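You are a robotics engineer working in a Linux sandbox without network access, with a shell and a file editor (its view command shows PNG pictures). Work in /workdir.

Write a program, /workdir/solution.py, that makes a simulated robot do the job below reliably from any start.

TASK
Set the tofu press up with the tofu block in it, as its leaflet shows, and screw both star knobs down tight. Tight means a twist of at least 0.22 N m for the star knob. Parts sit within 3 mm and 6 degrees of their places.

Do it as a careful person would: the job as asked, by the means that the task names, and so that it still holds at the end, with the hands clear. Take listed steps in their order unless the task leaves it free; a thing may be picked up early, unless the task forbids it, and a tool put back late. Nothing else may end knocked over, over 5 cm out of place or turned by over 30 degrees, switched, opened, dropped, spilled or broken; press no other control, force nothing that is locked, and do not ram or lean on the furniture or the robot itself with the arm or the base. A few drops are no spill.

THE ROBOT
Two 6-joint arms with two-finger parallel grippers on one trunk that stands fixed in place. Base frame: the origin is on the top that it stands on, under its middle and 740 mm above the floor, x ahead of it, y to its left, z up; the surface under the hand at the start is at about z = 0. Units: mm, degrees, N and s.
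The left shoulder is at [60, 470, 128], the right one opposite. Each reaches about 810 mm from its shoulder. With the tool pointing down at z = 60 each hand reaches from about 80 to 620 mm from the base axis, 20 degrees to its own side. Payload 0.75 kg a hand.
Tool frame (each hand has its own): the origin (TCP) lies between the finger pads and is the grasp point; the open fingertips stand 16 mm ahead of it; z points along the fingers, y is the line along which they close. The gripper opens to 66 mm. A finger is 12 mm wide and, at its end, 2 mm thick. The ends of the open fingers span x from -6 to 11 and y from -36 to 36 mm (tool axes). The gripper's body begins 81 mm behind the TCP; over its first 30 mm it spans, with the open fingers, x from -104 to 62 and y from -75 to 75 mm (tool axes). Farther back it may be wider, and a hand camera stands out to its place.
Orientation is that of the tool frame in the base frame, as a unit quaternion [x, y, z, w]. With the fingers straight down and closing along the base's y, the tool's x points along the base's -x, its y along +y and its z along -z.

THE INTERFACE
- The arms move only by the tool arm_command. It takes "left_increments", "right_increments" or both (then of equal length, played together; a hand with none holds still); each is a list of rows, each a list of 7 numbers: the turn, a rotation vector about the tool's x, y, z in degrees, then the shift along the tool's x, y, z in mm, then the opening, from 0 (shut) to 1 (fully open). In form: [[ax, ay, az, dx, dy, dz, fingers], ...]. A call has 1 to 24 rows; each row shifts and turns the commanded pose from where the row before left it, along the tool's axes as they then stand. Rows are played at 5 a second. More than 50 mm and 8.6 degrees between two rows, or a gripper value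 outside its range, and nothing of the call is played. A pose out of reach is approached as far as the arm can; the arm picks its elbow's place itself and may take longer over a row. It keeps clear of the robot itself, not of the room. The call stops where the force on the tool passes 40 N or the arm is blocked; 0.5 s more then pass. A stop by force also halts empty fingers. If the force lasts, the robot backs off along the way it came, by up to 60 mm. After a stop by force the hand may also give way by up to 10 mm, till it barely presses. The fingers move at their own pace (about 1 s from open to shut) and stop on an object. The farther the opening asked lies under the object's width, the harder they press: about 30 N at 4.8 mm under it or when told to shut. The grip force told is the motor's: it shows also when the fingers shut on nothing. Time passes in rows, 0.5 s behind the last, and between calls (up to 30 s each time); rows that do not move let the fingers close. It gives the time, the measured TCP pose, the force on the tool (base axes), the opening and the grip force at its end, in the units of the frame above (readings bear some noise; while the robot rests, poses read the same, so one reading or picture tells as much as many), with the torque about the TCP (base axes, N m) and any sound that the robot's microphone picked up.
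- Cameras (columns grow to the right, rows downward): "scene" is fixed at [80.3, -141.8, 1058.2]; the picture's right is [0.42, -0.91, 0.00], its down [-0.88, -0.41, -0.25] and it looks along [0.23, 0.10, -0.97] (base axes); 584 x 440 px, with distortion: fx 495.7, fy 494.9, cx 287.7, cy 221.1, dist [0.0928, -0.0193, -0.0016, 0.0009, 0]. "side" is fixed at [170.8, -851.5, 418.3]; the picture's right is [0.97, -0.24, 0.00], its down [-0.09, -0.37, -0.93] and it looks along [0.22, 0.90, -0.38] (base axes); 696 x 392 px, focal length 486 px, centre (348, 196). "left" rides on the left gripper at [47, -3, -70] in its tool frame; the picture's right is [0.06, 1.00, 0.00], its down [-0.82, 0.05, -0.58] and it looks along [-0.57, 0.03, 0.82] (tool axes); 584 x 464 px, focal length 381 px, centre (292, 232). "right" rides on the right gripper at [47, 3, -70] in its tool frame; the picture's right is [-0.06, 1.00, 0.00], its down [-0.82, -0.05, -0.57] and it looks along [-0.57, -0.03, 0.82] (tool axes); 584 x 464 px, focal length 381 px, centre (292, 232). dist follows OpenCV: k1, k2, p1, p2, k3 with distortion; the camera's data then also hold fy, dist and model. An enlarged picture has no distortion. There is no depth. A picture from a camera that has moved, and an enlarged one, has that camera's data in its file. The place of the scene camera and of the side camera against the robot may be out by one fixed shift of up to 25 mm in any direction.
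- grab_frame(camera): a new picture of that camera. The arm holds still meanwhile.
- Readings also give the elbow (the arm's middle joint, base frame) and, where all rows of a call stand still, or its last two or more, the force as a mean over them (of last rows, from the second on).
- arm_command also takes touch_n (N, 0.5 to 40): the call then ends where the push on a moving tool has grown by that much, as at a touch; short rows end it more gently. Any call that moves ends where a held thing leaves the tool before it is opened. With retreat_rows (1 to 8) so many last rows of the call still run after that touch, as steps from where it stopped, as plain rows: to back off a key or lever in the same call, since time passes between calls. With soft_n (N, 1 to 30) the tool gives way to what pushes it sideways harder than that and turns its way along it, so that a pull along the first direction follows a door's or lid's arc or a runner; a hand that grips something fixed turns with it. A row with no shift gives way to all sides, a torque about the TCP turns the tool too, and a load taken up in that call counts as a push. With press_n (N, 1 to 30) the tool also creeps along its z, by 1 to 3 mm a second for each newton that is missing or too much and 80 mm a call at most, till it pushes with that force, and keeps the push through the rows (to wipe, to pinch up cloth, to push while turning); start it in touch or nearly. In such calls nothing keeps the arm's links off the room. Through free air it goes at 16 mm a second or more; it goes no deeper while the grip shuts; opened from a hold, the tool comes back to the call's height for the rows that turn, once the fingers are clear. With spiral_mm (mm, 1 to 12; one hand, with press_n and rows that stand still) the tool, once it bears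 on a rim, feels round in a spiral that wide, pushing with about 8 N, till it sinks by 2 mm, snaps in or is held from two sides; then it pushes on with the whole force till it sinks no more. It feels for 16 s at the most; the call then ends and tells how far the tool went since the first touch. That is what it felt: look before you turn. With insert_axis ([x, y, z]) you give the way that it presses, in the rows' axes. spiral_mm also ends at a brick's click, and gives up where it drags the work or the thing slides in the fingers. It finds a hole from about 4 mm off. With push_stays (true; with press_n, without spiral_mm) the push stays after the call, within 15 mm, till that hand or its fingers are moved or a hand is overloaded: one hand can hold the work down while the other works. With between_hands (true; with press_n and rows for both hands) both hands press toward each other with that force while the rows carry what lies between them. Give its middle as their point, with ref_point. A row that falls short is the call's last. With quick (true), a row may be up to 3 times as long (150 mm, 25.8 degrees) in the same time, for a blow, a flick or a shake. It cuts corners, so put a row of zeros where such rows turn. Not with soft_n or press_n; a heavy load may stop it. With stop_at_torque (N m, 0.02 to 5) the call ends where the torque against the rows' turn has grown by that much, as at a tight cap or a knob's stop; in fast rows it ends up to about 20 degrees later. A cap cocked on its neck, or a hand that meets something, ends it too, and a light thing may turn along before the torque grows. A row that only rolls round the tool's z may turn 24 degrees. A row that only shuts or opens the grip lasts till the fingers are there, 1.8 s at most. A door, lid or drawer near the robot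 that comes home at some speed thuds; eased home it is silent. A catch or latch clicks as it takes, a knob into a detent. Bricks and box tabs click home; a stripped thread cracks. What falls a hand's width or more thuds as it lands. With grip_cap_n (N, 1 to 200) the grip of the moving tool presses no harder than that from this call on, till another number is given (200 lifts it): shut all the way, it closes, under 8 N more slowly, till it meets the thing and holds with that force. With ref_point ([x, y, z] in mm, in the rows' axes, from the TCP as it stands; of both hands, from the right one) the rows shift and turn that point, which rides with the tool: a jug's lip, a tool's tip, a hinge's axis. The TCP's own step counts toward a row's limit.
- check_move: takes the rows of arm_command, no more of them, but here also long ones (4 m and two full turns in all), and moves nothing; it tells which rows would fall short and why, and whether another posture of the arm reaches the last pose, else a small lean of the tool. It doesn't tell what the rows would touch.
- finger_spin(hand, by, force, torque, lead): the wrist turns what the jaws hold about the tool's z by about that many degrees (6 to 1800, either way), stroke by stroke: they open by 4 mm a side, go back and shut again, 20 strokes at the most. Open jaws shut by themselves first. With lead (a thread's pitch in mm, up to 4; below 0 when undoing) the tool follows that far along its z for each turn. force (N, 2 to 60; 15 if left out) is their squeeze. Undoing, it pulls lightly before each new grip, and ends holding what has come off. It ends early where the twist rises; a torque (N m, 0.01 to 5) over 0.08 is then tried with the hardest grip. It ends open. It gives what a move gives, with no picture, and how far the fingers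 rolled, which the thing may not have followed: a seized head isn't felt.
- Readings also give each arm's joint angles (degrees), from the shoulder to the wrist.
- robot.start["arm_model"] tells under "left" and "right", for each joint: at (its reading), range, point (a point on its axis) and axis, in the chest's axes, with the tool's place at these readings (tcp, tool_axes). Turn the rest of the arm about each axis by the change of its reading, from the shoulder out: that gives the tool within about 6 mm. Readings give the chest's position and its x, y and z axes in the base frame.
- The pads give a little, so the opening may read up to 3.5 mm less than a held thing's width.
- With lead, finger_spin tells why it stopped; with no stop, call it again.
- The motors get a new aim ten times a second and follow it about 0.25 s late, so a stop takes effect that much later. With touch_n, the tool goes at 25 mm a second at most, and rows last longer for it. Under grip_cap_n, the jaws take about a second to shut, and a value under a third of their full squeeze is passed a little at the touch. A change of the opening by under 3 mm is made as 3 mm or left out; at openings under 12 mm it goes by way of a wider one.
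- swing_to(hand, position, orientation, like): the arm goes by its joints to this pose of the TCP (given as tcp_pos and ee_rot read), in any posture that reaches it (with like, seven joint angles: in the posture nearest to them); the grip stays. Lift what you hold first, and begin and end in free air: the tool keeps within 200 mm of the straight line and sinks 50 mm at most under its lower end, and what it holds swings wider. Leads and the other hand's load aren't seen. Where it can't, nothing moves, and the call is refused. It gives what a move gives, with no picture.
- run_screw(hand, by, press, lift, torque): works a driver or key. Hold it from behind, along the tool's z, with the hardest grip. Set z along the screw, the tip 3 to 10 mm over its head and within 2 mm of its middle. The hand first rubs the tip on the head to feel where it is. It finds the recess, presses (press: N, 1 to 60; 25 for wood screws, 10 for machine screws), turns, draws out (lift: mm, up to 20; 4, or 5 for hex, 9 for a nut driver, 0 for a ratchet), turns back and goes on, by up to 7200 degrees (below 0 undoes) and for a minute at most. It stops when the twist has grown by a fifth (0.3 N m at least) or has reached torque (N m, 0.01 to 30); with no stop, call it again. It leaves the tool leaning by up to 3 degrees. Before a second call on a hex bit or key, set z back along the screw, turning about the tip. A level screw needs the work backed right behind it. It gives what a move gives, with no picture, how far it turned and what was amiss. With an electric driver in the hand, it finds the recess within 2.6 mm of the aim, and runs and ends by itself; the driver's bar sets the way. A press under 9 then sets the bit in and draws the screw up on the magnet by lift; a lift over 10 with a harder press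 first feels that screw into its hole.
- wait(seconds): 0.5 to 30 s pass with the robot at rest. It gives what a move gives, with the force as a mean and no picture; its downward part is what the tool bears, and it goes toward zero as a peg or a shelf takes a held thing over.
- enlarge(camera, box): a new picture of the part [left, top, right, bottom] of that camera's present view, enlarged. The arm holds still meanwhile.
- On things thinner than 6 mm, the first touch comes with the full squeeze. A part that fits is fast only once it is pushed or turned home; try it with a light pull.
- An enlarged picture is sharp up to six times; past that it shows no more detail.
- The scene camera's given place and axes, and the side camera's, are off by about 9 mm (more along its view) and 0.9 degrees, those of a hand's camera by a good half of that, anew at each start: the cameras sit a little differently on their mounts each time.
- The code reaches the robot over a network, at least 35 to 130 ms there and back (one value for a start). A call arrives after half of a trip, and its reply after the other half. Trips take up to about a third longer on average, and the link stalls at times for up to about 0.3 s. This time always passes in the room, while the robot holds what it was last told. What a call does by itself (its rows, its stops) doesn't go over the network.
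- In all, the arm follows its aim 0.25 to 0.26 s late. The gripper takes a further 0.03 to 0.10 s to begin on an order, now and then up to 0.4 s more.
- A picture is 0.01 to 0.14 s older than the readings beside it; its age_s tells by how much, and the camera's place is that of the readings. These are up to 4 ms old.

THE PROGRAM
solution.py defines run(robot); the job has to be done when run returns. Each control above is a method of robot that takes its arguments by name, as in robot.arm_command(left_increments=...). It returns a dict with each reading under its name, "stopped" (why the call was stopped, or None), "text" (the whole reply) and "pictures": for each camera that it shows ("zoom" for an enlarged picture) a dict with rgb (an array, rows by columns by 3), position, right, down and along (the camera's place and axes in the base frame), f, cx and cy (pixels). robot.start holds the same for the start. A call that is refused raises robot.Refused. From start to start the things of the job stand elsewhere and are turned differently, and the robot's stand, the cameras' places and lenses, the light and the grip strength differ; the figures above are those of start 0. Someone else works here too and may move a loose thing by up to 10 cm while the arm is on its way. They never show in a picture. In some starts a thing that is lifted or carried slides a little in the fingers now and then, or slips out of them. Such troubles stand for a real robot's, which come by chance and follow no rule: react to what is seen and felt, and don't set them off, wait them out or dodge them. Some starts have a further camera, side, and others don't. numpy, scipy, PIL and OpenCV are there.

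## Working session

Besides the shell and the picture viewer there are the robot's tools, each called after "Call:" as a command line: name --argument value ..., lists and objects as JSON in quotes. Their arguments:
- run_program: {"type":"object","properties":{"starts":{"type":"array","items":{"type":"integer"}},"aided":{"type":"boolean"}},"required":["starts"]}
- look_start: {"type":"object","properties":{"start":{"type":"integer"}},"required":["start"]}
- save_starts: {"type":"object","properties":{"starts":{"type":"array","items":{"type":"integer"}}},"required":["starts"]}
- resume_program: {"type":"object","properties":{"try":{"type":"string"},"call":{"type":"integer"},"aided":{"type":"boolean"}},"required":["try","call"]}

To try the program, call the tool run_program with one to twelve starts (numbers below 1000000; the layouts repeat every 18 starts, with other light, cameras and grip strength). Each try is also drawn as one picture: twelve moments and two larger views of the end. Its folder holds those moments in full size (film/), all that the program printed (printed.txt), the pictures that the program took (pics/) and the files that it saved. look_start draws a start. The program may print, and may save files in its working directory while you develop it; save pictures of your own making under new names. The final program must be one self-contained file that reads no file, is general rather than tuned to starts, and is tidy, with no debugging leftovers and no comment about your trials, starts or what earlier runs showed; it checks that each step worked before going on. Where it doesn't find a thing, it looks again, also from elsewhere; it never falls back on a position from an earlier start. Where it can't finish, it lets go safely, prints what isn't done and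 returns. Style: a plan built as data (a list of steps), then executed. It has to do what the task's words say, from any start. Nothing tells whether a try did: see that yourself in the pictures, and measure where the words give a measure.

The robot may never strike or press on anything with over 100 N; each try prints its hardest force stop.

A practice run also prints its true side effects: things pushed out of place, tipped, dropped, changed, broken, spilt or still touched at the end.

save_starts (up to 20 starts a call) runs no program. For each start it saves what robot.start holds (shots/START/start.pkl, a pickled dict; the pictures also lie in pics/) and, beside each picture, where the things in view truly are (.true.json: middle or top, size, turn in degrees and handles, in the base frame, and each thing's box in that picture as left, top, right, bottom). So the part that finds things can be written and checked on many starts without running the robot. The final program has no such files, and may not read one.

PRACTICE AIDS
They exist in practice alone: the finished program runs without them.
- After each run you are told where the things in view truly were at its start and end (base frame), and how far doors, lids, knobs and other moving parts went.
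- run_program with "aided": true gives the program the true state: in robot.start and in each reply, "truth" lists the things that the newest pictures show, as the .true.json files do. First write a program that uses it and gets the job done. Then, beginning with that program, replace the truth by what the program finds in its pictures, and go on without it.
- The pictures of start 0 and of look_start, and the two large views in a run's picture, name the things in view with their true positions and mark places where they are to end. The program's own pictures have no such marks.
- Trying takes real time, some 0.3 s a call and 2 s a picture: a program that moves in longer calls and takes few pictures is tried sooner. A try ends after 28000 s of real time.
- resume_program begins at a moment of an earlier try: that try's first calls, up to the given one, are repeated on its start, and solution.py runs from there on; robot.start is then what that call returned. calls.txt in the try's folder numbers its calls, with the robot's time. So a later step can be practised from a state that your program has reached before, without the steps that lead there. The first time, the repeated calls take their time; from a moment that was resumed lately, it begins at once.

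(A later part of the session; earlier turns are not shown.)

```bash
cd /workdir; cat src/g_survey.py src/h_handler.py exp/dev.py exp/run.py
```

```text
# ---------------------------------------------------------------- finding the parts

class Surveyor(Rig):
    def wake(self):
        """Finds each hand's camera by its fingertips, takes the arms out of sight, and learns where everything is."""
        for arm in self.arms:
            self.follow(arm, [self.within_reach(arm, shifted(arm.pose, Z * max(5.0, 270 - arm.pose[2, 3])))])
        for arm in self.arms:
            self.park(arm)
            for _ in range(3):
                fit = arm.fingers.fit([self.view(arm)])
                if fit.share > 0.7:
                    fit.accept()
                    break
                self.follow(arm, [arm.pose @ frame(turn(Z * 50 * DEG))])
        self.survey()
        if not self.base.found:
            raise Setback("the base is nowhere to be seen")
        for arm in self.arms:
            self.calibrate(arm)

    def calibrate(self, arm):
        """Learns the arm's errors from views of the base from several sides."""
        target, seen = self.base.pose[:3, 3] + Z * 30, 0
        for swing, elevation in ((0, 60), (75, 68), (-75, 68), (0, 38), (0, 80), (40, 50), (-40, 50), (120, 75), (-120, 75)):
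            poses = self.viewpoints(arm, target, bearing(arm.shoulder, target), [swing], [elevation], (350, 310, 400), 28)
            for pose in itertools.islice(poses, seen < 5):
                self.travel(arm, pose, within=12)
                seen += self.look(arm, self.base)
        self.park(arm)
        if seen < 2:
            raise Setback("the " + arm.name + " hand does not see the base")

    def missing(self):
        return [part for part in self.inventory if not part.found]

    def survey(self, from_above=True):
        """Looks for all that is missing: from above, and then from the hands."""
        if from_above:
            self.find(self.scene)
        for (x, y), arm in itertools.product(((300, 250), (130, 140), (380, 40), (480, 300), (110, 290), (300, 460)), self.arms):
            if not self.missing():
                break
            target = np.array([x, arm.side * y, 0.0])
            poses = self.viewpoints(arm, target, bearing(arm.shoulder, target), (0, 40, -40, 80, -80), (70, 82, 58), (400, 350))
            for pose in itertools.islice(poses, 1):
                self.travel(arm, pose, within=15)
                self.find(arm)
                self.park(arm)

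    def review(self, parts):
        """Looks from above whether these parts still lie where they did, and finds those that do not."""
        whole = self.view(self.scene)
        for part in parts:
            part.loosen(spread(0, 0.5, 1.5, 0))
        unseen = {part: part.pose for part in parts if not self.look(self.scene, part, whole, least=0.5)}
        for part in unseen:
            part.found = False
        self.find(self.scene)
        for part, pose in unseen.items():
            if not part.found:
                part.put(pose, spread(0.5, 3, 5, 1))
                part.found = True
        self.survey(from_above=False)

    def find(self, camera):
        whole = self.view(camera)
        tiles = functools.cache(lambda: self.tiles(camera, whole))
        for kind in {id(part.kind): part.kind for part in self.missing()}.values():
            views = tiles() if kind.round else [whole]
            found = sorted((s for view in views for s in sightings(view, *kind.sign, count=10 if kind.round else 20)),
                           key=lambda sighting: -sighting[0])
            tried = []
            for score, pose in found:
                wanted = [part for part in self.missing() if part.kind is kind]
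                if not wanted or score < 0.25 or len(tried) == (8 if kind.round else 3):
                    break
                if not self.taken(pose[:3, 3], whole.eye) and all(norm(pose[:3, 3] - p) > 12 for p in tried):
                    tried.append(pose[:3, 3])
                    self.note("  candidate", kind.name, round(score, 2), pose[:2, 3], round(yaw_of(pose) / DEG))
                    self.verify(camera, whole, wanted[0], pose)

    def tiles(self, camera, whole):
        """Enlarged pictures that together cover the camera's view."""
        count = 3 if camera is self.scene else 2
        size = np.round(whole.size * 1.15 / count)
        corners = itertools.product(*(np.linspace(0, room, count) for room in whole.size - size))
        return [self.view(camera, [int(v) for v in (*corner, *(corner + size))]) for corner in corners]

    def taken(self, point, eye):
        """Whether what shows at this point of the table belongs to something already known."""
        for thing in self.parts + self.fixtures:
            back = inverse(thing.pose)
            low, high = thing.shape.bounds
            local = apply(back, point)
            if np.all((local[:2] > low[:2] - 4) & (local[:2] < high[:2] + 4)):
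                return True
            if thing in self.parts and hidden(local[None], apply(back, eye.pose[:3, 3]), thing.shape.solids)[0]:
                return True
        return False

    def verify(self, camera, whole, part, pose):
        """Takes a sighting for the part if the part's whole shape matches an enlarged picture of it."""
        kind = part.kind
        pose = flat(*pose[:2, 3], yaw_of(pose), kind.foot)
        if kind is BASE and self.base.pose[:3, 0] @ pose[:3, 0] < 0:
            pose = pose @ flat(0, 0, np.pi)
        view = self.close_up(camera, whole, apply(pose, kind.shape.cloud), 14)
        for angle in (0, 24, 48) if kind is KNOB else (0,):
            part.put(pose @ flat(0, 0, angle * DEG), spread(2, 10, 40, 25) if kind is LEAFLET else spread(0.05, 10, 40, 0.5 + kind.foot / 2))
            near = spread(0.3, 8 if kind is KNOB else 2, 2 if kind.round else 4, 1.5)
            part.found = True
            part.found = self.observe(part, view, 0.4 if kind is LEAFLET else 0.6, near)
            if part.found:
                part.loosen(spread(0, 0.5, 2, 0))
                return


# ---------------------------------------------------------------- taking and carrying parts

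Hold = namedtuple("Hold", "cost arm grip local")
NO_HOLD = Hold(np.inf, None, None, None)
LIFT = 40.0
NO_CAP, GENTLE_CAPS = 200, (6.0, 6.6, 7.2, 7.8, 8.4)  # N; the gripper's friction takes about 2 N of it


def tool_in_part(grip, lean):
    """Pose of the tool in the part's frame; the lower corner of a leaning fingertip stays at the grip's height."""
    rot = pointing_down(grip.facing, lean)
    dip = max(-7.6 * rot[2, 0], 3.5 * rot[2, 0])
    return frame(rot, grip.tip + Z * dip - rot @ [0.5, 0, FINGERTIP] + heading(grip.facing) * 4 * np.tan(lean))


class Handler(Surveyor):
    # ---- choosing how to hold a part

    def effort(self, arm, poses):
        """What it costs the arm to take these poses; infinite beyond its joints' reach."""
        postures = [Posture(arm.shoulder, pose) for pose in poses]
        strain = max(posture.strain() for posture in postures)
        return np.inf if strain > 1 else 2 * max(strain, 0) ** 4 + 0.15 * postures[0].roll ** 2

    def crowding(self, arm, poses, gap, part):
        room = min(self.room(arm, pose, gap, [part], alone=True) for pose in poses)
        return np.inf if room < 1.5 else 3 * max(0.0, 1 - room / 16) ** 2

    def best_landing(self, arm, part, grip, local, seat, rise):
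        """The best of the ways in which a part held like this can stand on the seat, as (cost, pose of the part)."""
        options = []
        for angle in range(0, 360, 15) if part.kind.round else (0, 180):
            turned = seat @ flat(0, 0, angle * DEG)
            poses = [shifted(turned @ local, Z * height) for height in (8 if part.kind is COLLAR else 0, rise)]
            options.append((self.effort(arm, poses), turned, poses))
        best = (np.inf, None)
        for effort, turned, poses in sorted(options, key=lambda option: option[0]):
            if effort < best[0]:
                best = cheapest([best, (effort + self.crowding(arm, poses, grip.width + 8, part), turned)])
        return best

    def best_hold(self, part, seat, rise, arms=None, pose=None):
        """The cheapest way to take the part from where it is, or from the given pose, and to put it on the seat."""
        pose, options = part.pose if pose is None else pose, []
        for arm, grip, lean in itertools.product(arms or self.arms, part.kind.grips, range(-30, 37, 6)):
            local = tool_in_part(grip, lean * DEG)
            poses = [pose @ local, shifted(pose @ local, Z * LIFT)]
            cost = grip.cost + (abs(lean) / 16) ** 1.5 * (1 if lean > 0 else 1.3) + self.effort(arm, poses)
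            options.append((cost, arm, grip, lean, local, poses))
        best, landed = NO_HOLD, {}
        for cost, arm, grip, lean, local, poses in sorted(options, key=lambda option: option[0]):
            if cost >= best.cost:
                break
            key = (arm, lean, part.kind.round or id(grip))
            if key not in landed:
                landed[key] = self.best_landing(arm, part, grip, local, seat, rise)[0]
            cost += landed[key]
            if cost < best.cost:
                cost += self.crowding(arm, poses, min(FULL_GAP, grip.width + part.kind.spare), part)
            best = cheapest([best, Hold(cost, arm, grip, local)])
        return best

    def free_spots(self, part):
        """Poses on the table at which the part would stand well clear of everything else."""
        others = [Body(thing.shape, thing.pose) for thing in self.parts + self.fixtures if thing is not part]
        yaws = [0] if part.kind.round else range(0, 180, 45)
        spots = [flat(x, y, yaw * DEG) for x in range(110, 500, 30) for y in range(-300, 280, 30) for yaw in yaws]
        spots = [spot for spot in spots if not self.taken(spot[:3, 3], self.scene)]
        return (spot for spot in sorted(spots, key=lambda s: max(norm(s[:2, 3] - a.shoulder[:2]) for a in self.arms))
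                if all(clearance(Body(part.shape, spot), other, 30) >= 30 for other in others))

    def best_relay(self, part, seat, rise, worth):
        """A free spot to which one hand can bring the part for a better hold, as (hold for bringing it, spot)."""
        best = (worth, NO_HOLD, None)
        for spot in itertools.islice(self.free_spots(part), 14):
            cost = self.best_hold(part, seat, rise, pose=spot).cost
            if cost < best[0]:
                first = self.best_hold(part, spot, LIFT)
                best = cheapest([best, (cost + 0.4 * first.cost, first, spot)])
        return best[1:]

    # ---- taking a part

    def inspect(self, arm, part, facing):
        """Looks at the part from some way off, and from another side where the first look fails."""
        target, size = apply(part.pose, Z * part.kind.height / 2), norm(np.subtract(*part.shape.bounds))
        for swings in ((0, 40, -40), (90, -90, 135, -135, 180)):
            poses = self.viewpoints(arm, target, facing, swings, (62, 48, 78, 36), (200 + 0.6 * size, 280 + 0.6 * size))
            for pose in itertools.islice(poses, 1):
                self.travel(arm, pose, within=12)
                if self.look(arm, part):
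                    return True
        return False

    def steer(self, arm, goal, heights):
        """Comes straight down by stages, so that each one works off the error of the last."""
        for height in heights:
            reply = self.follow(arm, [shifted(goal(), Z * height)], stride=7)
            if reply["stopped"] or (height > 5 and arm.force[2] > BEARING + 6):
                raise Setback("the " + arm.name + " hand met something on its way down")

    def play_in_grip(self, arm, slide):
        """How far the held part may have moved between the pads, as a covariance; slide is in mm and degrees."""
        carry = lever(arm.held.pose[:3, 3] - arm.pose[:3, 3]) @ np.kron(np.eye(2), arm.pose[:3, :3])
        sizes = np.array([0.3 * DEG, DEG, 0.3 * DEG, 1, 0.15, 1]) * slide
        return carry @ np.diag(sizes ** 2) @ carry.T

    def shut_on(self, arm, part, grip):
        """Shuts the fingers and, where they meet the part's width, lets the part ride on the hand."""
        soft = part.kind is TOFU
        for cap in GENTLE_CAPS if soft else [NO_CAP]:
            self.set_fingers(arm, 0, grip_cap_n=cap)
            if not soft or np.mean([self.play(arm, [self.row(arm)] * rows)[arm.name + "_grip_force"] for rows in (3, 1)]) > 5.1:
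                break
        self.note("  grip", part.name, arm.gap, cap, (inverse(arm.pose) @ part.pose)[:3, 3], arm.force)
        if not max(0.8, grip.width - (15 if soft else 5)) < arm.gap < grip.width + 2.5:
            self.leave(arm, grip.width + part.kind.spare)
            raise Setback("the fingers missed the " + part.name)
        arm.held, arm.grip, arm.held_gap = part, grip, arm.gap
        if soft:
            part.shape = tofu_shape(arm.gap + 0.3)

    def take(self, part, hold):
        arm, kind = hold.arm, part.kind

        def goal():
            return part.pose @ hold.local

        above = kind.height - hold.grip.tip[2]
        self.travel(arm, shifted(goal(), Z * (above + 25)))
        part.loosen(spread(0, 0.5, 1.0, 0))
        if not self.look(arm, part):
            raise Setback("the " + part.name + " is not where it was")
        self.set_fingers(arm, hold.grip.width + kind.spare)
        self.settle(arm, shifted(goal(), Z * (above + 8)), within=1.5, rounds=4)
        self.steer(arm, goal, [height for height in (22, 14, 8, 4, 1) if height < above + 4])
        self.settle(arm, goal(), within=1.0, rounds=6)
        self.shut_on(arm, part, hold.grip)
        local = inverse(arm.pose) @ part.pose
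        local[1, 3] = inverse(hold.local)[1, 3]
        part.put(arm.pose @ local, spread(1.5, 8 if kind is KNOB else 1.5, 1.0, 1.0), arm)
        self.rise(arm, LIFT)
        self.clear_press(arm)
        self.check_load(arm)

    def clear_press(self, arm):
        """Draws the hand straight up until it and its load are over the rods, where they are at the press."""
        for _ in range(12):
            points = arm.held.outline_points() if arm.held else apply(arm.pose, [(0, 0, FINGERTIP)])
            local = apply(inverse(self.base.pose), points)
            inside = np.all(np.abs(local[:, :2]) < (112, 70), axis=1)
            if not inside.any() or local[:, 2].min() > ROD_TOP + 8:
                break
            self.rise(arm, 15)

    def check_load(self, arm, wholes=None):
        """Measures how the part now sits in the fingers; wholes gives a picture for each camera that is to look."""
        part = arm.held
        views = [self.close_up(camera, whole, part.outline_points(), 45)
                 for camera, whole in (wholes or {arm: self.view(arm)}).items()]
        for slide, enough in ((1.2, all), (6, any)):
            part.loosen(self.play_in_grip(arm, slide))
            if enough([self.observe(part, view, near=self.play_in_grip(arm, slide + 4)) for view in views]):
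                self.note("  load", (inverse(arm.pose) @ part.pose)[:3, 3], round(tilt_of(part.pose) / DEG, 1), arm.gap)
                return
        raise Setback("the " + part.name + " has shifted in the fingers")

    def fetch(self, parts, seat, rise):
        """Gets one of the parts into a hand that can put it on the seat, by way of the table if need be."""
        for _ in range(3):
            _, hold, part = cheapest((hold.cost, hold, part) for part in parts for hold in [self.best_hold(part, seat, rise)])
            goal = (seat, rise)
            if hold.cost > (3.5 if part.kind.round else 5.5):
                for each in sorted(parts, key=lambda each: norm(each.pose[:3, 3] - seat[:3, 3])):
                    first, spot = self.best_relay(each, seat, rise, hold.cost - 1.0)
                    if first.arm:
                        hold, part, goal = first, each, (spot, LIFT)
                        break
            if not hold.arm:
                break
            self.park(self.other(hold.arm))
            if not self.inspect(hold.arm, part, yaw_of(part.pose) + hold.grip.facing):
                part.found = False
                raise Setback("the " + part.name + " is not where it was")
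            hold = self.best_hold(part, *goal, arms=[hold.arm])
            if hold.arm:
                self.note("hold", part.name, hold.arm.name, round(hold.cost, 2), hold.grip.tip, hold.grip.facing / DEG, "lean", round(-np.arcsin(hold.local[2, 0]) / DEG), "" if goal[0] is seat else ("relay", goal[0][:2, 3]))
                self.take(part, hold)
                if goal[0] is seat:
                    return hold.arm
                self.put_down(hold.arm, goal[0])
        raise Setback("no hand can take the " + parts[0].name + " to its place")

    # ---- setting a part down

    def bring(self, arm, seat, rise):
        """Carries the held part over its seat; gives a function for the tool pose that would seat it."""
        part = arm.held
        _, turned = self.best_landing(arm, part, arm.grip, inverse(part.local), seat(), rise)
        if turned is None:
            raise Setback("the " + part.name + " sits awkwardly in the fingers")
        twist, closing = inverse(seat()) @ turned, (turned @ inverse(part.local))[:3, 1]

        def goal():
            pose = seat() @ twist @ inverse(part.local)
            if part.kind.round:
                pose = turned_about(pose, Z * np.cross(pose[:3, 1], closing)[2], seat()[:3, 3])
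            return pose

        self.travel(arm, shifted(goal(), Z * rise))
        return goal

    def lower(self, arm, goal, depth):
        """Lets the tool down in small steps to this height over the goal, or until the held part bears."""
        lag = 0.0
        while lag < 11 and arm.force[2] < BEARING:
            step = step_between(arm.pose, goal())
            if -step[5] < depth + 0.5 or (-step[5] < 1.2 and lag > 3):
                break
            sideways = step[3:5] * max(0.0, 1 - 0.6 / (norm(step[3:5]) + 1e-6))
            before = arm.pose[2, 3]
            self.follow(arm, [moved(arm.pose, np.r_[0.5 * step[:3], sideways, -2.0])], stride=2)
            lag = max(0.0, lag + 2 - (before - arm.pose[2, 3]))
            self.note("  down", arm.pose[:3, 3] - goal()[:3, 3], arm.force, round(lag, 1))

    def touch_down(self, arm, goal):
        self.settle(arm, shifted(goal(), Z * 3), within=1.0, rounds=6)
        self.lower(arm, goal, -2)

    def leave(self, arm, gap):
        """Opens the fingers a little, draws the hand up, and then opens them fully."""
        if arm.held:
            arm.release()
        self.set_fingers(arm, gap)
        self.rise(arm, 45)
        self.set_fingers(arm, FULL_GAP, grip_cap_n=NO_CAP)

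    def put_down(self, arm, spot):
        part, goal = arm.held, self.bring(arm, lambda: spot, LIFT)
        self.check_load(arm)
        self.steer(arm, goal, (20, 9, 4))
        self.touch_down(arm, goal)
        self.leave(arm, arm.grip.width + 12)
        part.put(flat(*part.pose[:2, 3], yaw_of(part.pose), spot[2, 3]), spread(0.3, 3, 4, 0.5))

    def unload(self, arm):
        """Sets whatever the hand holds down on a free spot, by feel."""
        part = arm.held
        _, spot = cheapest((self.best_landing(arm, part, arm.grip, inverse(part.local), spot, LIFT)[0], spot)
                           for spot in itertools.islice(Handler.free_spots(self, part), 40))
        goal = self.bring(arm, lambda: spot, LIFT)
        self.steer(arm, goal, [22])
        self.lower(arm, goal, -2)
        self.leave(arm, arm.grip.width + 12)
        part.loosen(spread(1, 5, 6, 3))
import time,pickle,sys
np.set_printoptions(precision=2,suppress=True,linewidth=170)
def draw(view,bodies,others=(),within=1.5):
    im=(view.rgb*view.tint).clip(0,255).astype(np.uint8)[:,:,::-1].copy()
    for b in bodies:
        o=Outline(view,b,others)
        if not len(o): continue
        for p,a in zip(o.pixels,o.agreement(within)):
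            cv2.circle(im,tuple(int(round(v*16)) for v in p),14,(255,60,0) if a else (0,0,255),-1,cv2.LINE_AA,4)
    return im
NFIT=[0];LOGF=open("fits.txt","w")
def trace(self,part,view,fit,good):
    s=step_between(fit.expected,fit.pose);NFIT[0]+=1
    cam=view.eye.parent.name if view.eye.parent else 'scene'
    LOGF.write(f"fit{NFIT[0]:03d} {cam} {part.name} {'ok' if good else 'BAD'} sh {fit.share:.2f} n {fit.count} sur {fit.surprise:.1f} rot {s[:3]/DEG} pos {s[3:]}{true_of(self,part,fit)}\n");LOGF.flush()
    cv2.imwrite(f'fit{NFIT[0]:03d}.jpg',draw(view,[Body(part.shape,fit.pose)],self.screens(part,view.eye)),[cv2.IMWRITE_JPEG_QUALITY,80])
Rig.trace=trace
def note(self,*w):
    print(*w);LOGF.write('# '+' '.join(map(str,w))+'\n');LOGF.flush()
Rig.note=note

def true_of(g,part,fit):
    r=getattr(g.robot,'last',None)
    if not r or part is g.leaflet: return ''
    t=r['truth'];t=t['things'] if isinstance(t,dict) else t
    c=apply(fit.pose,Z*part.kind.height/2)
    t=[x for x in t if x['name']=={'base':'press base'}.get(part.name,part.name)]
    if not t: return ''
    x=min(t,key=lambda x:norm(c-x['centre']))
    return f" TRUE-est {(x['centre']-c).round()} tilt {x.get('tilt')}"+(f" {x['size']}" if part.kind is TOFU else '')

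def heights(self):
    r=getattr(self.robot,'last',None)
    if not r: return ''
    t=r['truth'];t=t['things'] if isinstance(t,dict) else t
    return ' '.join(x['name'].split()[-1][:3]+'%d'%x['foot_top_z'][0] for x in t if x['name'].split()[-1] in('board','sleeve','knob'))
Rig.heights=heights
import traceback,base64,zlib,os
NAMES={'base':'press base','leaflet':'tofu press leaflet'}
RESUME=None
class Counted:
    def __init__(s,robot,n=0): s.robot=robot;s.n=n;s.start=robot.start;s.Refused=robot.Refused;s.last=None
    def __getattr__(s,k):
        f=getattr(s.robot,k)
        def g(**a):
            s.n+=1;r=f(**a)
            if 'truth' in r and r['truth']: s.last=r
            return r
        return g
def snapshot(g):
    nodes=[g.scene]+g.inventory+[n for a in g.arms for n in(a.camera,a.fingers)]
    start={k:v for k,v in g.robot.start.items() if k not in('pictures','truth')}
    start['pictures']={c:{k:v for k,v in p.items() if k!='rgb'} for c,p in g.robot.start['pictures'].items()}
    return dict(n=g.robot.n,start=start,cov=g.belief.cov,locals=[n.local for n in nodes],child=[p.parent is g.base for p in g.inventory],found=[p.found for p in g.inventory],
        arms=[(a.offset,a.slack,a.read,a.gap,a.opening) for a in g.arms],seated={k:g.inventory.index(p) for k,p in g.seated.items()})
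def restore(robot,d):
    r=Counted(robot,d['n']);r.start=d['start'];g=Job(r)
    nodes=[g.scene]+g.inventory+[n for a in g.arms for n in(a.camera,a.fingers)]
    for n,l in zip(nodes,d['locals']): n.local=l
    for p,c,f in zip(g.inventory,d['child'],d['found']): p.parent=g.base if c else None;p.found=f
    for a,v in zip(g.arms,d['arms']): a.offset,a.slack,a.read,a.gap,a.opening=v;a.correct(0,0)
    g.belief.cov=d['cov'];g.seated={k:g.inventory[i] for k,i in d['seated'].items()}
    g.call('wait',seconds=0.5)
    return g
def run(robot):
    first=0
    if RESUME: first,d=pickle.loads(zlib.decompress(base64.b64decode(RESUME)));g=restore(robot,d)
    else: g=Job(Counted(robot))
    try:
        if not RESUME: g.wake()
        g.note('PARTS',[(p.name.split()[-1],p.pose[:2,3].round().tolist()) for p in g.parts])
        for i,step in list(enumerate(PLAN))[first:]:
            pickle.dump((i,snapshot(g)),open(f'state{i}.pkl','wb'))
            g.note('==',i,step.words,'call',g.robot.n,'cpu',round(time.process_time()))
            if not g.carry_out(step): g.note('GAVE UP');break
    except Exception: traceback.print_exc(file=sys.stdout,limit=-3)
    try:
        for a in g.arms: g.park(a)
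    except Exception: pass
    robot.grab_frame(camera='scene');print(' '*2500)
```

```bash
cd /workdir; cat src/c_vision.py
```

```text
# ---------------------------------------------------------------- fitting shapes to pictures

class Body:
    """A shape at a pose."""

    def __init__(self, shape, pose):
        self.shape, self.pose = shape, pose


def camera_pose(picture):
    axes = np.column_stack([picture["right"], picture["down"], picture["along"]])
    left, _, right = np.linalg.svd(axes)
    return frame(left @ right, picture["position"])


def table_tint(rgb):
    """Colour of the nearly grey pixels, which are mostly table, scaled to a mean of one."""
    pixels = rgb[::4, ::4].reshape(-1, 3).astype(np.float32)
    level = pixels.mean(1)
    grey = (level > 70) & (level < 215) & (np.ptp(pixels, axis=1) < 0.33 * level)
    if grey.sum() < 50:
        return np.ones(3, np.float32)
    return np.median(pixels[grey] / level[grey, None], axis=0)


class Lens:
    """How a camera, which is anything with a pose, maps the room to pixels."""

    def __init__(self, eye, f, centre, size):
        self.eye, self.f, self.centre, self.size = eye, f, centre, size

    def project(self, points):
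        local = apply(inverse(self.eye.pose), points)
        return self.f * local[..., :2] / np.maximum(local[..., 2:], 1.0) + self.centre

    def rays(self, pixels):
        flat_rays = (np.asarray(pixels, float) - self.centre) / self.f
        return np.concatenate([flat_rays, np.ones_like(flat_rays[..., :1])], -1) @ self.eye.pose[:3, :3].T

    def on_level(self, pixels, z):
        rays, origin = self.rays(pixels), self.eye.pose[:3, 3]
        return origin + rays * (z - origin[2]) / np.minimum(rays[..., 2:], -1e-3)

    def inside(self, pixels, margin=0.0):
        return np.all((pixels >= margin) & (pixels <= self.size - 1 - margin), axis=-1)


class View(Lens):
    """A picture without distortion, white balanced, and the camera that took it."""

    def __init__(self, picture, eye):
        rgb = np.ascontiguousarray(picture["rgb"])
        super().__init__(eye, float(picture["f"]), np.array([picture["cx"], picture["cy"]], float) - 0.5,
                         np.array(rgb.shape[1::-1]))
        if picture.get("dist") is not None and np.any(picture["dist"]):
            cx, cy = self.centre
            lens = np.array([[self.f, 0, cx], [0, picture.get("fy", self.f), cy], [0, 0, 1]])
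            rgb = cv2.undistort(rgb, lens, np.array(picture["dist"], float), None,
                                np.array([[self.f, 0, cx], [0, self.f, cy], [0, 0, 1]]))
        self.tint = table_tint(rgb)
        self.rgb = rgb.astype(np.float32) / self.tint.astype(np.float32)
        red, green, blue = cv2.split(self.rgb)
        self.grey = (red + green + blue) / 3
        self.channels = cv2.merge([self.grey, 0.7 * (red - blue), 0.9 * (green - (red + blue) / 2)])
        self.smooth = cv2.GaussianBlur(self.channels, (0, 0), 0.8)
        self.cache = {}

    def mask(self, look):
        """How much each pixel looks like a material, from 0 to 1."""
        if look not in self.cache:
            red, green, blue = cv2.split(cv2.GaussianBlur(self.rgb, (0, 0), 0.8))
            grey = (red + green + blue) / 3
            if look == WOOD:
                value = np.minimum(((red - blue) / (grey + 20) - 0.3) / 0.2, (red - green) / (grey + 20) / 0.1)
            elif look == GREEN:
                value = ((green - np.maximum(red, blue)) / (grey + 20) - 0.1) / 0.15
            elif look == BRIGHT:
                value = (np.minimum(green, blue * 1.2) - 90) / 140
            else:
                value = (105 - np.maximum(np.maximum(red, green), blue)) / 45
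            self.cache[look] = value.clip(0, 1)
        return self.cache[look]

    def response(self, look, blur):
        """For 16 outward directions, how near each pixel lies to such an edge; also the maps' pixel size."""
        if (look, blur) not in self.cache:
            cell = max(1, int(blur / 1.5))
            angles = np.arange(16) * np.pi / 8

            def shrink(image):
                return cv2.GaussianBlur(image, (0, 0), blur)[::cell, ::cell]

            if look == ANY:
                smooth = cv2.GaussianBlur(self.channels, (0, 0), 1.2)
                gx, gy = (cv2.Sobel(smooth, cv2.CV_32F, 1 - k, k, scale=1 / 8) for k in (0, 1))
                xx, yy, xy = (gx * gx).sum(2), (gy * gy).sum(2), (gx * gy).sum(2)
                weight = 1 / (xx + yy + 16) * np.sqrt(blur / 2 + 0.5)
                cos, sin = shrink((xx - yy) * weight), shrink(2 * xy * weight)
                maps = [cos * np.cos(2 * a) + sin * np.sin(2 * a) for a in angles]
            else:
                smooth = shrink(self.mask(look)) * (2.5 * blur / cell)
                gx, gy = (cv2.Sobel(smooth, cv2.CV_32F, 1 - k, k, scale=1 / 8) for k in (0, 1))
                maps = [-gx * np.cos(a) - gy * np.sin(a) for a in angles]
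            maps = np.pad(np.array(maps, np.float32).clip(0, 1), ((0, 0), (1, 1), (1, 1)), constant_values=0.1)
            self.cache[look, blur] = maps, cell
        return self.cache[look, blur]


class Outline:
    """The edge points of a body that a view should show, with their pixels and how these move with the body."""

    def __init__(self, view, body, others=(), pitch=6.0):
        rows, eye = body.shape.rows, apply(inverse(body.pose), view.eye.pose[:3, 3])
        sight = eye - rows[:, 0:3]
        distance = np.linalg.norm(sight, axis=1)
        sight = sight / distance[:, None]
        facing_a, facing_b = (sight * rows[:, 6:9]).sum(1), (sight * rows[:, 9:12]).sum(1)
        border = facing_a * facing_b < 0
        crease = (facing_a > 0.12) & (facing_b > 0.12) & (rows[:, 15] > 0)
        across = np.cross(rows[:, 3:6], sight)
        share = (rows[:, 14] * np.linalg.norm(across, axis=1) * view.f / distance / pitch).clip(0, 1) * (border | crease)
        keep = np.diff(np.floor(np.r_[0.5, np.cumsum(share) + 0.5])) > 0
        rows, border, across = rows[keep], border[keep], unit(across[keep])
        middle = unit(rows[:, 6:9] + rows[:, 9:12])
        across *= np.where((across * middle).sum(1) < 0, -1, 1)[:, None]
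        local = rows[:, 0:3] + rows[:, 12:13] * np.where(border[:, None], across, middle)
        points = apply(body.pose, local)
        pixels = view.project(points)
        keep = view.inside(pixels, 4) & (apply(inverse(view.eye.pose), points)[:, 2] > 20)
        for other in (body, *others):
            back = inverse(other.pose)
            keep[keep] = ~hidden(apply(back, points[keep]), apply(back, view.eye.pose[:3, 3]), other.shape.solids)
        self.view, self.body = view, body
        self.points, self.pixels, self.rows = points[keep], pixels[keep], rows[keep]
        self.border = border[keep]
        self.looks = np.where(self.border, self.rows[:, 13], ANY).astype(int)
        seen = apply(inverse(view.eye.pose), self.points)
        gain = np.zeros((len(seen), 2, 3))
        gain[:, 0, 0] = gain[:, 1, 1] = 1
        gain[:, :, 2] = -seen[:, :2] / seen[:, 2:]
        self.gain = (gain * (view.f / seen[:, 2])[:, None, None]) @ view.eye.pose[:3, :3].T
        tangent, outward = (np.einsum("nij,nj->ni", self.gain, v @ body.pose[:3, :3].T)
                            for v in (self.rows[:, 3:6], across[keep]))
        self.tangents = unit(tangent)
        self.normals = self.tangents[:, ::-1] * [1, -1]
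        self.normals *= np.where((self.normals * outward).sum(1) < 0, -1, 1)[:, None]

    def __len__(self):
        return len(self.points)

    def motion(self):
        """Pixel shift of each point for a small step of the body."""
        arm = (self.points - self.body.pose[:3, 3])[:, None, :]
        return np.concatenate([np.cross(arm, self.gain), self.gain], axis=2)

    def blur(self, reach):
        """How many mm a point that lies reach from the body's origin would stay uncertain after a fit."""
        jacobian = np.einsum("ni,nij->nj", self.normals, self.motion()) / ([reach] * 3 + [1] * 3)
        return float(np.sqrt(np.trace(np.linalg.inv(jacobian.T @ jacobian / 4 + np.eye(6) / 25))))

    def measure(self, reach):
        """Finds up to four edges across each point: their offsets in pixels and their strengths."""
        span = max(reach, 9) + 2
        steps = np.arange(-span, span + 1, dtype=np.float32)
        spots = [((self.pixels + side * self.tangents)[:, None] + steps[:, None] * self.normals[:, None])
                 .astype(np.float32) for side in (0.0, -2.0, 2.0)]
        profile = sum(cv2.remap(self.view.smooth, s, None, cv2.INTER_CUBIC, borderMode=cv2.BORDER_REPLICATE)
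                      for s in spots) / 3
        slope = np.linalg.norm(profile[:, 2:] - profile[:, :-2], axis=2) / 2
        grain = 2.0 + 2.5 * np.percentile(slope, 35, axis=1, keepdims=True).clip(0, 3)
        before, here, after = slope[:, :-2], slope[:, 1:-1], slope[:, 2:]
        peaks = np.where((here > before) & (here >= after) & (np.abs(steps[2:-2]) <= reach), here, 0)
        strengths = peaks ** 2 / (peaks ** 2 + grain ** 2) * np.sqrt(peaks / (here.max(1, keepdims=True) + 1e-6))
        self.telling = np.zeros(len(self), bool)
        for look in {WOOD, GREEN, DARK} & set(self.looks):
            material = cv2.remap(self.view.mask(look), spots[0], None, cv2.INTER_LINEAR, borderMode=cv2.BORDER_REPLICATE)
            drop = (material[:, :-4] - material[:, 4:]).clip(0, 0.6) / 0.6
            telling = (self.looks == look) & (drop.max(1) > 0.6)
            strengths[telling] = (drop * (0.3 + strengths) * (peaks > 0))[telling].clip(0, 1)
            self.telling |= telling
        best = np.argsort(-strengths, axis=1)[:, :4]
        bend = np.minimum(before - 2 * here + after, -1e-6)
        self.offsets = np.take_along_axis(steps[2:-2] + (0.5 * (before - after) / bend).clip(-0.5, 0.5), best, 1)
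        self.strengths = np.take_along_axis(strengths, best, 1)

    def agreement(self, within=1.5):
        """For each point, whether the picture has an edge there."""
        self.measure(int(within) + 2)
        return ((np.abs(self.offsets) < within) & (self.strengths > 0.2)).any(1)


def search(body, views, others, cov, blurs, seed=0):
    """Moves the body, by about as much as cov allows, to where its outlines best meet the pictures' edges."""
    random = np.random.default_rng(seed)
    start, information = body.pose, np.linalg.inv(cov)
    for blur in blurs:
        outlines = [o for o in (Outline(view, body, others, 8) for view in views) if len(o)]
        count = sum(map(len, outlines))
        if count < 8:
            return
        thin = count // 200 + 1
        groups = []
        for o in outlines:
            bins = np.round(np.arctan2(o.normals[:, 1], o.normals[:, 0]) * 8 / np.pi).astype(int) % 16
            jacobian = o.motion()
            for look in {ANY, *o.looks}:
                pick = np.flatnonzero((o.looks == look) | (look == ANY))[::thin]
                maps, cell = o.view.response(look, blur)
                weight = min(1.0, 4 / blur) if look == ANY else 1.0
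                groups.append((maps, bins[pick, None], o.pixels[pick] / cell + 1.5, jacobian[pick] / cell, weight))
        total = sum(len(g[1]) * g[4] for g in groups)
        mean, so_far = np.zeros(6), step_between(start, body.pose)
        for _ in range(5):
            steps = random.standard_normal((600, 6)) @ np.linalg.cholesky(cov + 1e-14 * np.eye(6)).T + mean
            steps[0] = mean
            scores = -0.003 * (((steps + so_far) @ information) * (steps + so_far)).sum(1)
            for maps, bins, pixels, jacobian, weight in groups:
                spots = (pixels[:, :, None] + jacobian @ steps.T).astype(np.int32)
                scores += maps[bins, spots[:, 1].clip(0, maps.shape[1] - 1),
                               spots[:, 0].clip(0, maps.shape[2] - 1)].sum(0) * weight / total
            elite = steps[np.argsort(-scores)[:30]]
            mean = elite[:10].mean(0)
            cov = 0.15 * cov + 1.2 * (elite - mean).T @ (elite - mean) / len(elite)
        body.pose = moved(body.pose, mean)
        cov = 2 * cov + 0.004 * np.linalg.inv(information)


def refine(body, views, others, expected, cov, widths):
    """Fits the body to the edges near its outlines and gives the covariance that is left."""
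    normal = prior = np.linalg.inv(cov)
    for width in widths:
        outlines = [o for o in (Outline(view, body, others) for view in views) if len(o)]
        if not outlines:
            break
        for o in outlines:
            o.measure(int(2.5 * width) + 1)
        jacobian = np.vstack([np.einsum("ni,nij->nj", o.normals, o.motion()) for o in outlines])
        offsets, strengths = np.vstack([o.offsets for o in outlines]), np.vstack([o.strengths for o in outlines])
        trust = np.concatenate([np.where(o.telling, 1.0, np.where(o.border, 1.0, 0.4) * min(1.0, 1.5 / width))
                                for o in outlines])[:, None] / np.clip(width, 2, 3) ** 2
        pull, step = prior @ step_between(body.pose, expected), np.zeros(6)
        for _ in range(6):
            likely = strengths * np.exp(-0.5 * ((offsets - (jacobian @ step)[:, None]) / width) ** 2)
            weights = likely / (likely.sum(1, keepdims=True) + 0.15) * trust
            normal = prior + jacobian.T @ (jacobian * weights.sum(1)[:, None])
            step = np.linalg.solve(normal, pull + jacobian.T @ (weights * offsets).sum(1))
        body.pose = moved(body.pose, step)
    return np.linalg.inv(normal)


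def support(body, views, others):
    """The share of the outline points that lie on an edge, and how many points there are."""
    outlines = [Outline(view, body, others) for view in views]
    hits = np.concatenate([np.zeros(0, bool)] + [o.agreement() for o in outlines if len(o)])
    return (float(hits.mean()) if len(hits) else 0.0), len(hits)


class Fit:
    """The best match of a shape to the views, given where it is expected and how surely; near narrows the search."""

    def __init__(self, shape, expected, cov, views, others=(), tries=2, near=None):
        self.expected, self.prior, near = expected, cov, cov if near is None else near
        self.pose, self.cov, self.share, self.count, self.surprise = expected, cov, 0.0, 0, 0.0
        outlines = [o for o in (Outline(view, Body(shape, expected), others, 12) for view in views) if len(o)]
        if not outlines:
            return
        motion = np.vstack([o.motion() for o in outlines])
        best = -np.inf

        def doubt(spread_of_pose):
            return np.sqrt(np.einsum("nij,jk,nik->n", motion, spread_of_pose, motion).mean() / 2)

        scopes = [None] * int(min(doubt(cov), doubt(near)) < 12) + [cov] * int(doubt(cov) < 0.8 * doubt(near)) + [near] * tries
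        for seed, scope in enumerate(scopes):
            body = Body(shape, expected)
            if scope is not None:
                blurs = [blur for blur in (24, 12, 6) if doubt(scope) > 0.9 * blur] + [3]
                search(body, views, others, 2 * scope, blurs[seed == len(scopes) - 1:] or blurs, seed)
            fitted = refine(body, views, others, expected, cov, (4, 2.5, 1.5, 1.0))
            share, count = support(body, views, others)
            step = step_between(expected, body.pose)
            surprise = float(step @ np.linalg.solve(cov, step))
            merit = share * count / (count + 15) - 0.003 * surprise
            if merit > best:
                best, self.pose, self.cov = merit, body.pose, fitted
                self.share, self.count, self.surprise = share, count, surprise
            if self.share > 0.8 and self.surprise < 15:
                break


def sightings(view, look, level, outline, angles, cell, area, count):
    """Poses at which a level outline of this look shows best in the view, as (score, pose), the best first."""
    border = np.array(list(itertools.product((0, view.size[0]), (0, view.size[1]))))
    corners = view.on_level(border, level)[:, :2]
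    low, high = np.maximum(corners.min(0), area[0]), np.minimum(corners.max(0), area[1])
    if np.any(high - low < 20 * cell):
        return []
    xs, ys = np.meshgrid(*(np.arange(a, b, cell) for a, b in zip(low, high)))
    pixels = view.project(np.dstack([xs, ys, np.full_like(xs, level)])).astype(np.float32)
    material = 1 - np.log(view.grey.clip(0) + 25) / 2 if look == ANY else view.mask(look)
    chart = cv2.remap(material.astype(np.float32), pixels, None, cv2.INTER_LINEAR, borderMode=cv2.BORDER_REPLICATE)
    chart = cv2.GaussianBlur(chart, (0, 0), 1.1)
    slopes = [cv2.Sobel(chart, cv2.CV_32F, 1 - k, k, scale=1 / 8) for k in (0, 1)]
    weight = view.inside(pixels, 3) / np.sqrt(slopes[0] ** 2 + slopes[1] ** 2 + 0.035 ** 2)
    slopes = [(slope * weight).astype(np.float32) for slope in slopes]
    points, normals = outline
    half = int(np.linalg.norm(points, axis=1).max() / cell) + 2
    best, best_angle = np.full(chart.shape, -1.0), np.zeros(chart.shape)
    for angle in angles:
        rot = turn(Z * angle)[:2, :2]
        spots = np.round(points @ rot.T / cell).astype(int) + half
        score = 0
        for slope, inward in zip(slopes, -rot @ normals.T):
            kernel = np.zeros((2 * half + 1, 2 * half + 1), np.float32)
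            np.add.at(kernel, (spots[:, 1], spots[:, 0]), inward / len(points))
            score = score + cv2.filter2D(slope, -1, kernel, borderType=cv2.BORDER_CONSTANT)
        best_angle[score > best] = angle
        best = np.maximum(best, score)
    found = []
    for _ in range(count):
        at = np.unravel_index(best.argmax(), best.shape)
        found.append((float(best[at]), flat(xs[at], ys[at], best_angle[at], level)))
        best[np.hypot(xs - xs[at], ys - ys[at]) < 18] = -1
    return found


def oblong(length, width):
    """Points along the sides of a rectangle, with their outward normals."""
    sides = [((s, k * width / 2), (0, k)) for s in np.arange(2 - length / 2, length / 2 - 1) for k in (1, -1)]
    sides += [((k * length / 2, s), (k, 0)) for s in np.arange(2 - width / 2, width / 2 - 1) for k in (1, -1)]
    return np.array(sides, float).swapaxes(0, 1)


def circle(radius):
    normals = np.array([heading(a)[:2] for a in np.arange(48) * np.pi / 24])
    return radius * normals, normals
```

```bash
cd /workdir; ls runs | tail -8; for s in 34 36; do echo "=== $s"; grep "turned\|# ==" runs/029_start$s/fits.txt | sed 's/  */ /g' | cut -c1-420 | awk '/== 9 /{p=1} p' ; done
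```

```text
025_start11
026_start11
027_start11
028_start11
029_start34
029_start35
029_start36
029_start37
=== 34
# == 9 run the first knob down to its sleeve call 768 cpu 38
# turned 215 [-0.05] F [-0.1 -0.2 5.4] z 127.4 base [243.16 86.19] -1.0 boa74 sle96 sle96 kno126 kno0
# turned 216 [-0.0] F [ 1.9 -4. -0.1] z 126.6 base [242.88 86.71] -0.8 boa74 sle96 sle96 kno126 kno0
# turned 216 [-0.05] F [-0.9 0.8 1.1] z 125.8 base [242.78 86.5 ] -0.8 boa74 sle96 sle96 kno125 kno0
# turned 216 [-0.05] F [0.8 0.9 1. ] z 125.1 base [242.84 86.75] -0.8 boa74 sle96 sle96 kno124 kno0
# turned 216 [-0.01] F [ 0.6 -0.3 -2.4] z 124.4 base [242.84 86.82] -0.7 boa74 sle96 sle96 kno124 kno0
# turned 215 [-0.04] F [ 2.2 -4.5 -0.2] z 123.6 base [242.96 86.98] -0.7 boa74 sle96 sle96 kno123 kno0
# turned 216 [-0.04] F [-0.3 -0.6 -0.4] z 122.9 base [243. 87.11] -0.4 boa74 sle96 sle96 kno122 kno0
# turned 216 [-0.04] F [-1.3 2.2 -0.8] z 122.2 base [243.03 87.37] -0.3 boa74 sle96 sle96 kno121 kno0
# turned 216 [-0.02] F [ 2.3 -3.7 1.4] z 121.4 base [243.39 88.05] 0.1 boa74 sle96 sle96 kno121 kno0
# == 10 put a star knob on the second rod call 872 cpu 41
# == 11 run the second knob down to its sleeve call 919 cpu 43
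# turned 180 [-0.05] F [-0.2 -0.7 7.8] z 126.7 base [243.06 87.52] 0.1 boa74 sle96 sle96 kno121 kno127
# turned 180 [-0.04] F [-0.7 1.9 -0.1] z 126.3 base [242.73 87.34] 0.2 boa74 sle96 sle96 kno121 kno126
# turned 180 [-0.05] F [-1.1 -2.3 -1. ] z 125.6 base [242.64 87.25] 0.3 boa74 sle96 sle96 kno121 kno125
# turned 179 [-0.03] F [-1.4 1. 0.4] z 124.8 base [242.52 87.26] -0.0 boa74 sle96 sle96 kno121 kno125
# turned 180 [-0.05] F [ 0.6 -2.9 -0.9] z 124.1 base [242.3 87.39] -0.1 boa74 sle96 sle96 kno121 kno124
# turned 179 [-0.06] F [-0.6 0.4 0.6] z 123.1 base [242.29 87.21] -0.2 boa74 sle96 sle96 kno121 kno124
# turned 180 [-0.05] F [-1.3 2. -0.3] z 122.3 base [242.34 87.23] -0.3 boa74 sle96 sle96 kno121 kno123
# turned 180 [-0.05] F [-2. 1.3 1.1] z 121.4 base [241.91 87.96] -0.7 boa74 sle96 sle96 kno121 kno122
# == 12 screw the first knob tight call 1004 cpu 46
# turned 216 [-0.03] F [-2.4 3. 3.5] z 120.4 base [241.3 88.91] -0.9 boa74 sle96 sle96 kno120 kno122
# turned 216 [-0.06] F [ 0.2 -0.5 -3.2] z 119.7 base [241.04 89.18] -0.9 boa73 sle95 sle95 kno119 kno122
# turned 215 [-0.03] F [-1.7 2.3 6. ] z 119.0 base [241.52 89.81] -0.7 boa72 sle94 sle94 kno118 kno122
# turned 216 [-0.04] F [ 3.6 -5.5 -0.5] z 118.3 base [241.46 90.48] -0.3 boa72 sle94 sle94 kno118 kno122
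# turned 215 [-0.06] F [-0.2 1.3 3.9] z 117.7 base [241.77 90.89] -0.1 boa71 sle93 sle93 kno117 kno122
# turned 175 [0.02, (174.9, -0.26, ''), (174.9, -0.55, '')] F [-0.5 -0.2 1.1] z 117.1 base [241.65 91.11] -0.0 boa70 sle93 sle92 kno116 kno122
# == 13 screw the second knob tight call 1080 cpu 47
# turned 179 [-0.06] F [-0.8 -1.5 0.2] z 120.9 base [242.22 91.78] -0.3 boa70 sle92 sle92 kno116 kno122
# turned 180 [-0.08] F [-0.7 3.1 2.9] z 120.7 base [241.81 91.48] -0.4 boa70 sle92 sle92 kno116 kno121
# turned 179 [-0.1] F [-2. 3.4 0.3] z 120.2 base [241.9 91.53] -0.4 boa70 sle92 sle92 kno116 kno120
# turned 186 [0.0, (172.1, -0.23, ''), (173.8, -0.29, ''), (175.6, -0.31, ''), (177.4, -0.28, ''), (179.3, -0.31, ''), (181.3, -0.29, ''), (183.2, -0.31, ''), (185.1, -0.29, ''), (186.0, -0.46, '')] F [-1.4 -0.8 0.8] z 119.4 base [241.18 91.65] -0.7 boa70 sle93 sle92 kno116 kno120
# == 14 try the first knob again call 1140 cpu 48
# turned 3 [0.05, (1.9, -0.04, ''), (2.8, -0.29, ''), (2.8, -0.58, '')] F [-1. 0.6 -1.4] z 116.3 base [240.87 92.24] -0.7 boa70 sle92 sle92 kno116 kno120
# == 15 try the second knob again call 1163 cpu 49
# turned 2 [0.32, (2.2, 0.04, ''), (2.3, -0.19, ''), (2.4, -0.52, '')] F [-0.1 0.7 1.1] z 119.1 base [240.84 92.8 ] -0.9 boa70 sle92 sle92 kno116 kno120
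=== 36
# == 9 run the first knob down to its sleeve call 709 cpu 45
# turned 216 [-0.05] F [-1.1 -1.9 -2.8] z 126.8 base [406.61 11.71] -82.6 boa74 sle96 sle96 kno127 kno0
# turned 215 [-0.06] F [-5.4 -5.8 -6.9] z 126.2 base [406.41 12.08] -83.0 boa74 sle96 sle96 kno126 kno0
# turned 216 [-0.03] F [-1.3 -0.3 -1.9] z 125.4 base [405.8 11.96] -83.5 boa74 sle96 sle96 kno125 kno0
# turned 216 [-0.03] F [3.6 4.8 0.9] z 124.6 base [405.3 11.12] -83.9 boa74 sle96 sle96 kno124 kno0
# turned 216 [-0.06] F [-0.1 0.4 -0.4] z 123.8 base [405.43 9.73] -83.8 boa74 sle96 sle96 kno124 kno0
# turned 216 [-0.03] F [0.5 0.2 0.3] z 123.3 base [406.03 9.11] -83.8 boa74 sle96 sle96 kno123 kno0
# turned 216 [-0.01] F [3.2 4.5 2.7] z 122.5 base [405.99 8.71] -83.6 boa74 sle96 sle96 kno122 kno0
# turned 216 [-0.04] F [2.4 2.7 2.9] z 121.8 base [406.12 8.7 ] -83.8 boa74 sle96 sle96 kno121 kno0
# == 10 put a star knob on the second rod call 806 cpu 48
# == 11 run the second knob down to its sleeve call 893 cpu 53
# turned 215 [-0.04] F [-3.7 3.9 4.5] z 126.5 base [405.97 10.41] -83.7 boa74 sle96 sle96 kno121 kno126
# turned 216 [-0.02] F [-4.3 2. -2.9] z 126.0 base [406.56 10.31] -83.8 boa74 sle96 sle96 kno121 kno126
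# turned 216 [-0.03] F [-2.2 2.4 0.1] z 125.3 base [406.68 10.33] -83.7 boa74 sle96 sle96 kno121 kno125
# turned 216 [-0.09] F [ 3.3 -2.9 -0.1] z 124.6 base [406.54 10.33] -83.8 boa74 sle96 sle96 kno121 kno124
# turned 216 [-0.04] F [-4.2 3.4 1.4] z 123.9 base [406.7 10.24] -83.8 boa74 sle96 sle96 kno121 kno124
# turned 216 [-0.06] F [-2.4 1.5 -2.2] z 123.1 base [406.67 10.22] -83.8 boa74 sle96 sle96 kno121 kno123
# turned 215 [-0.04] F [ 0.8 -2.6 4.8] z 122.3 base [405.8 10.91] -83.5 boa74 sle96 sle96 kno121 kno122
# turned 216 [-0.04] F [-0.2 0. -3.6] z 121.7 base [405.8 11.39] -83.4 boa74 sle96 sle96 kno121 kno121
# == 12 screw the first knob tight call 997 cpu 55
# turned 216 [-0.06] F [-0.1 0. -0.3] z 121.1 base [404.75 11.52] -82.7 boa74 sle96 sle96 kno121 kno121
# turned 108 [0.17, (94.0, -0.14, ''), (95.1, -0.26, ''), (97.3, -0.23, ''), (99.2, -0.24, ''), (100.8, -0.33, ''), (102.7, -0.35, ''), (104.5, -0.41, ''), (106.0, -0.39, ''), (107.7, -0.43, '')] F [2.1 1.4 5. ] z 120.3 base [404.29 11.42] -83.2 boa74 sle96 sle96 kno120 kno121
# == 13 screw the second knob tight call 1037 cpu 56
# turned 215 [-0.06] F [-1.9 0.1 -2. ] z 120.7 base [404.37 12.24] -83.2 boa74 sle97 sle96 kno120 kno121
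# turned 88 [0.18, (73.4, -0.07, ''), (74.6, -0.18, ''), (76.7, -0.25, ''), (78.8, -0.3, ''), (80.2, -0.32, ''), (82.1, -0.31, ''), (84.2, -0.35, ''), (85.7, -0.38, ''), (87.6, -0.43, '')] F [ 2. -3.7 3.1] z 120.1 base [403.62 12.82] -82.5 boa74 sle96 sle96 kno120 kno120
# == 14 try the first knob again call 1078 cpu 57
# turned 3 [0.43, (2.8, 0.13, ''), (2.7, -0.15, ''), (2.9, -0.44, '')] F [-1.4 -3.6 -1.7] z 120.1 base [403.02 11.94] -82.4 boa74 sle96 sle96 kno120 kno120
# == 15 try the second knob again call 1109 cpu 58
# turned 3 [0.41, (2.4, 0.04, ''), (2.4, -0.19, ''), (2.8, -0.46, '')] F [ 0. -1.3 3.6] z 119.5 base [403.4 12.78] -82.3 boa74 sle96 sle96 kno120 kno120
```

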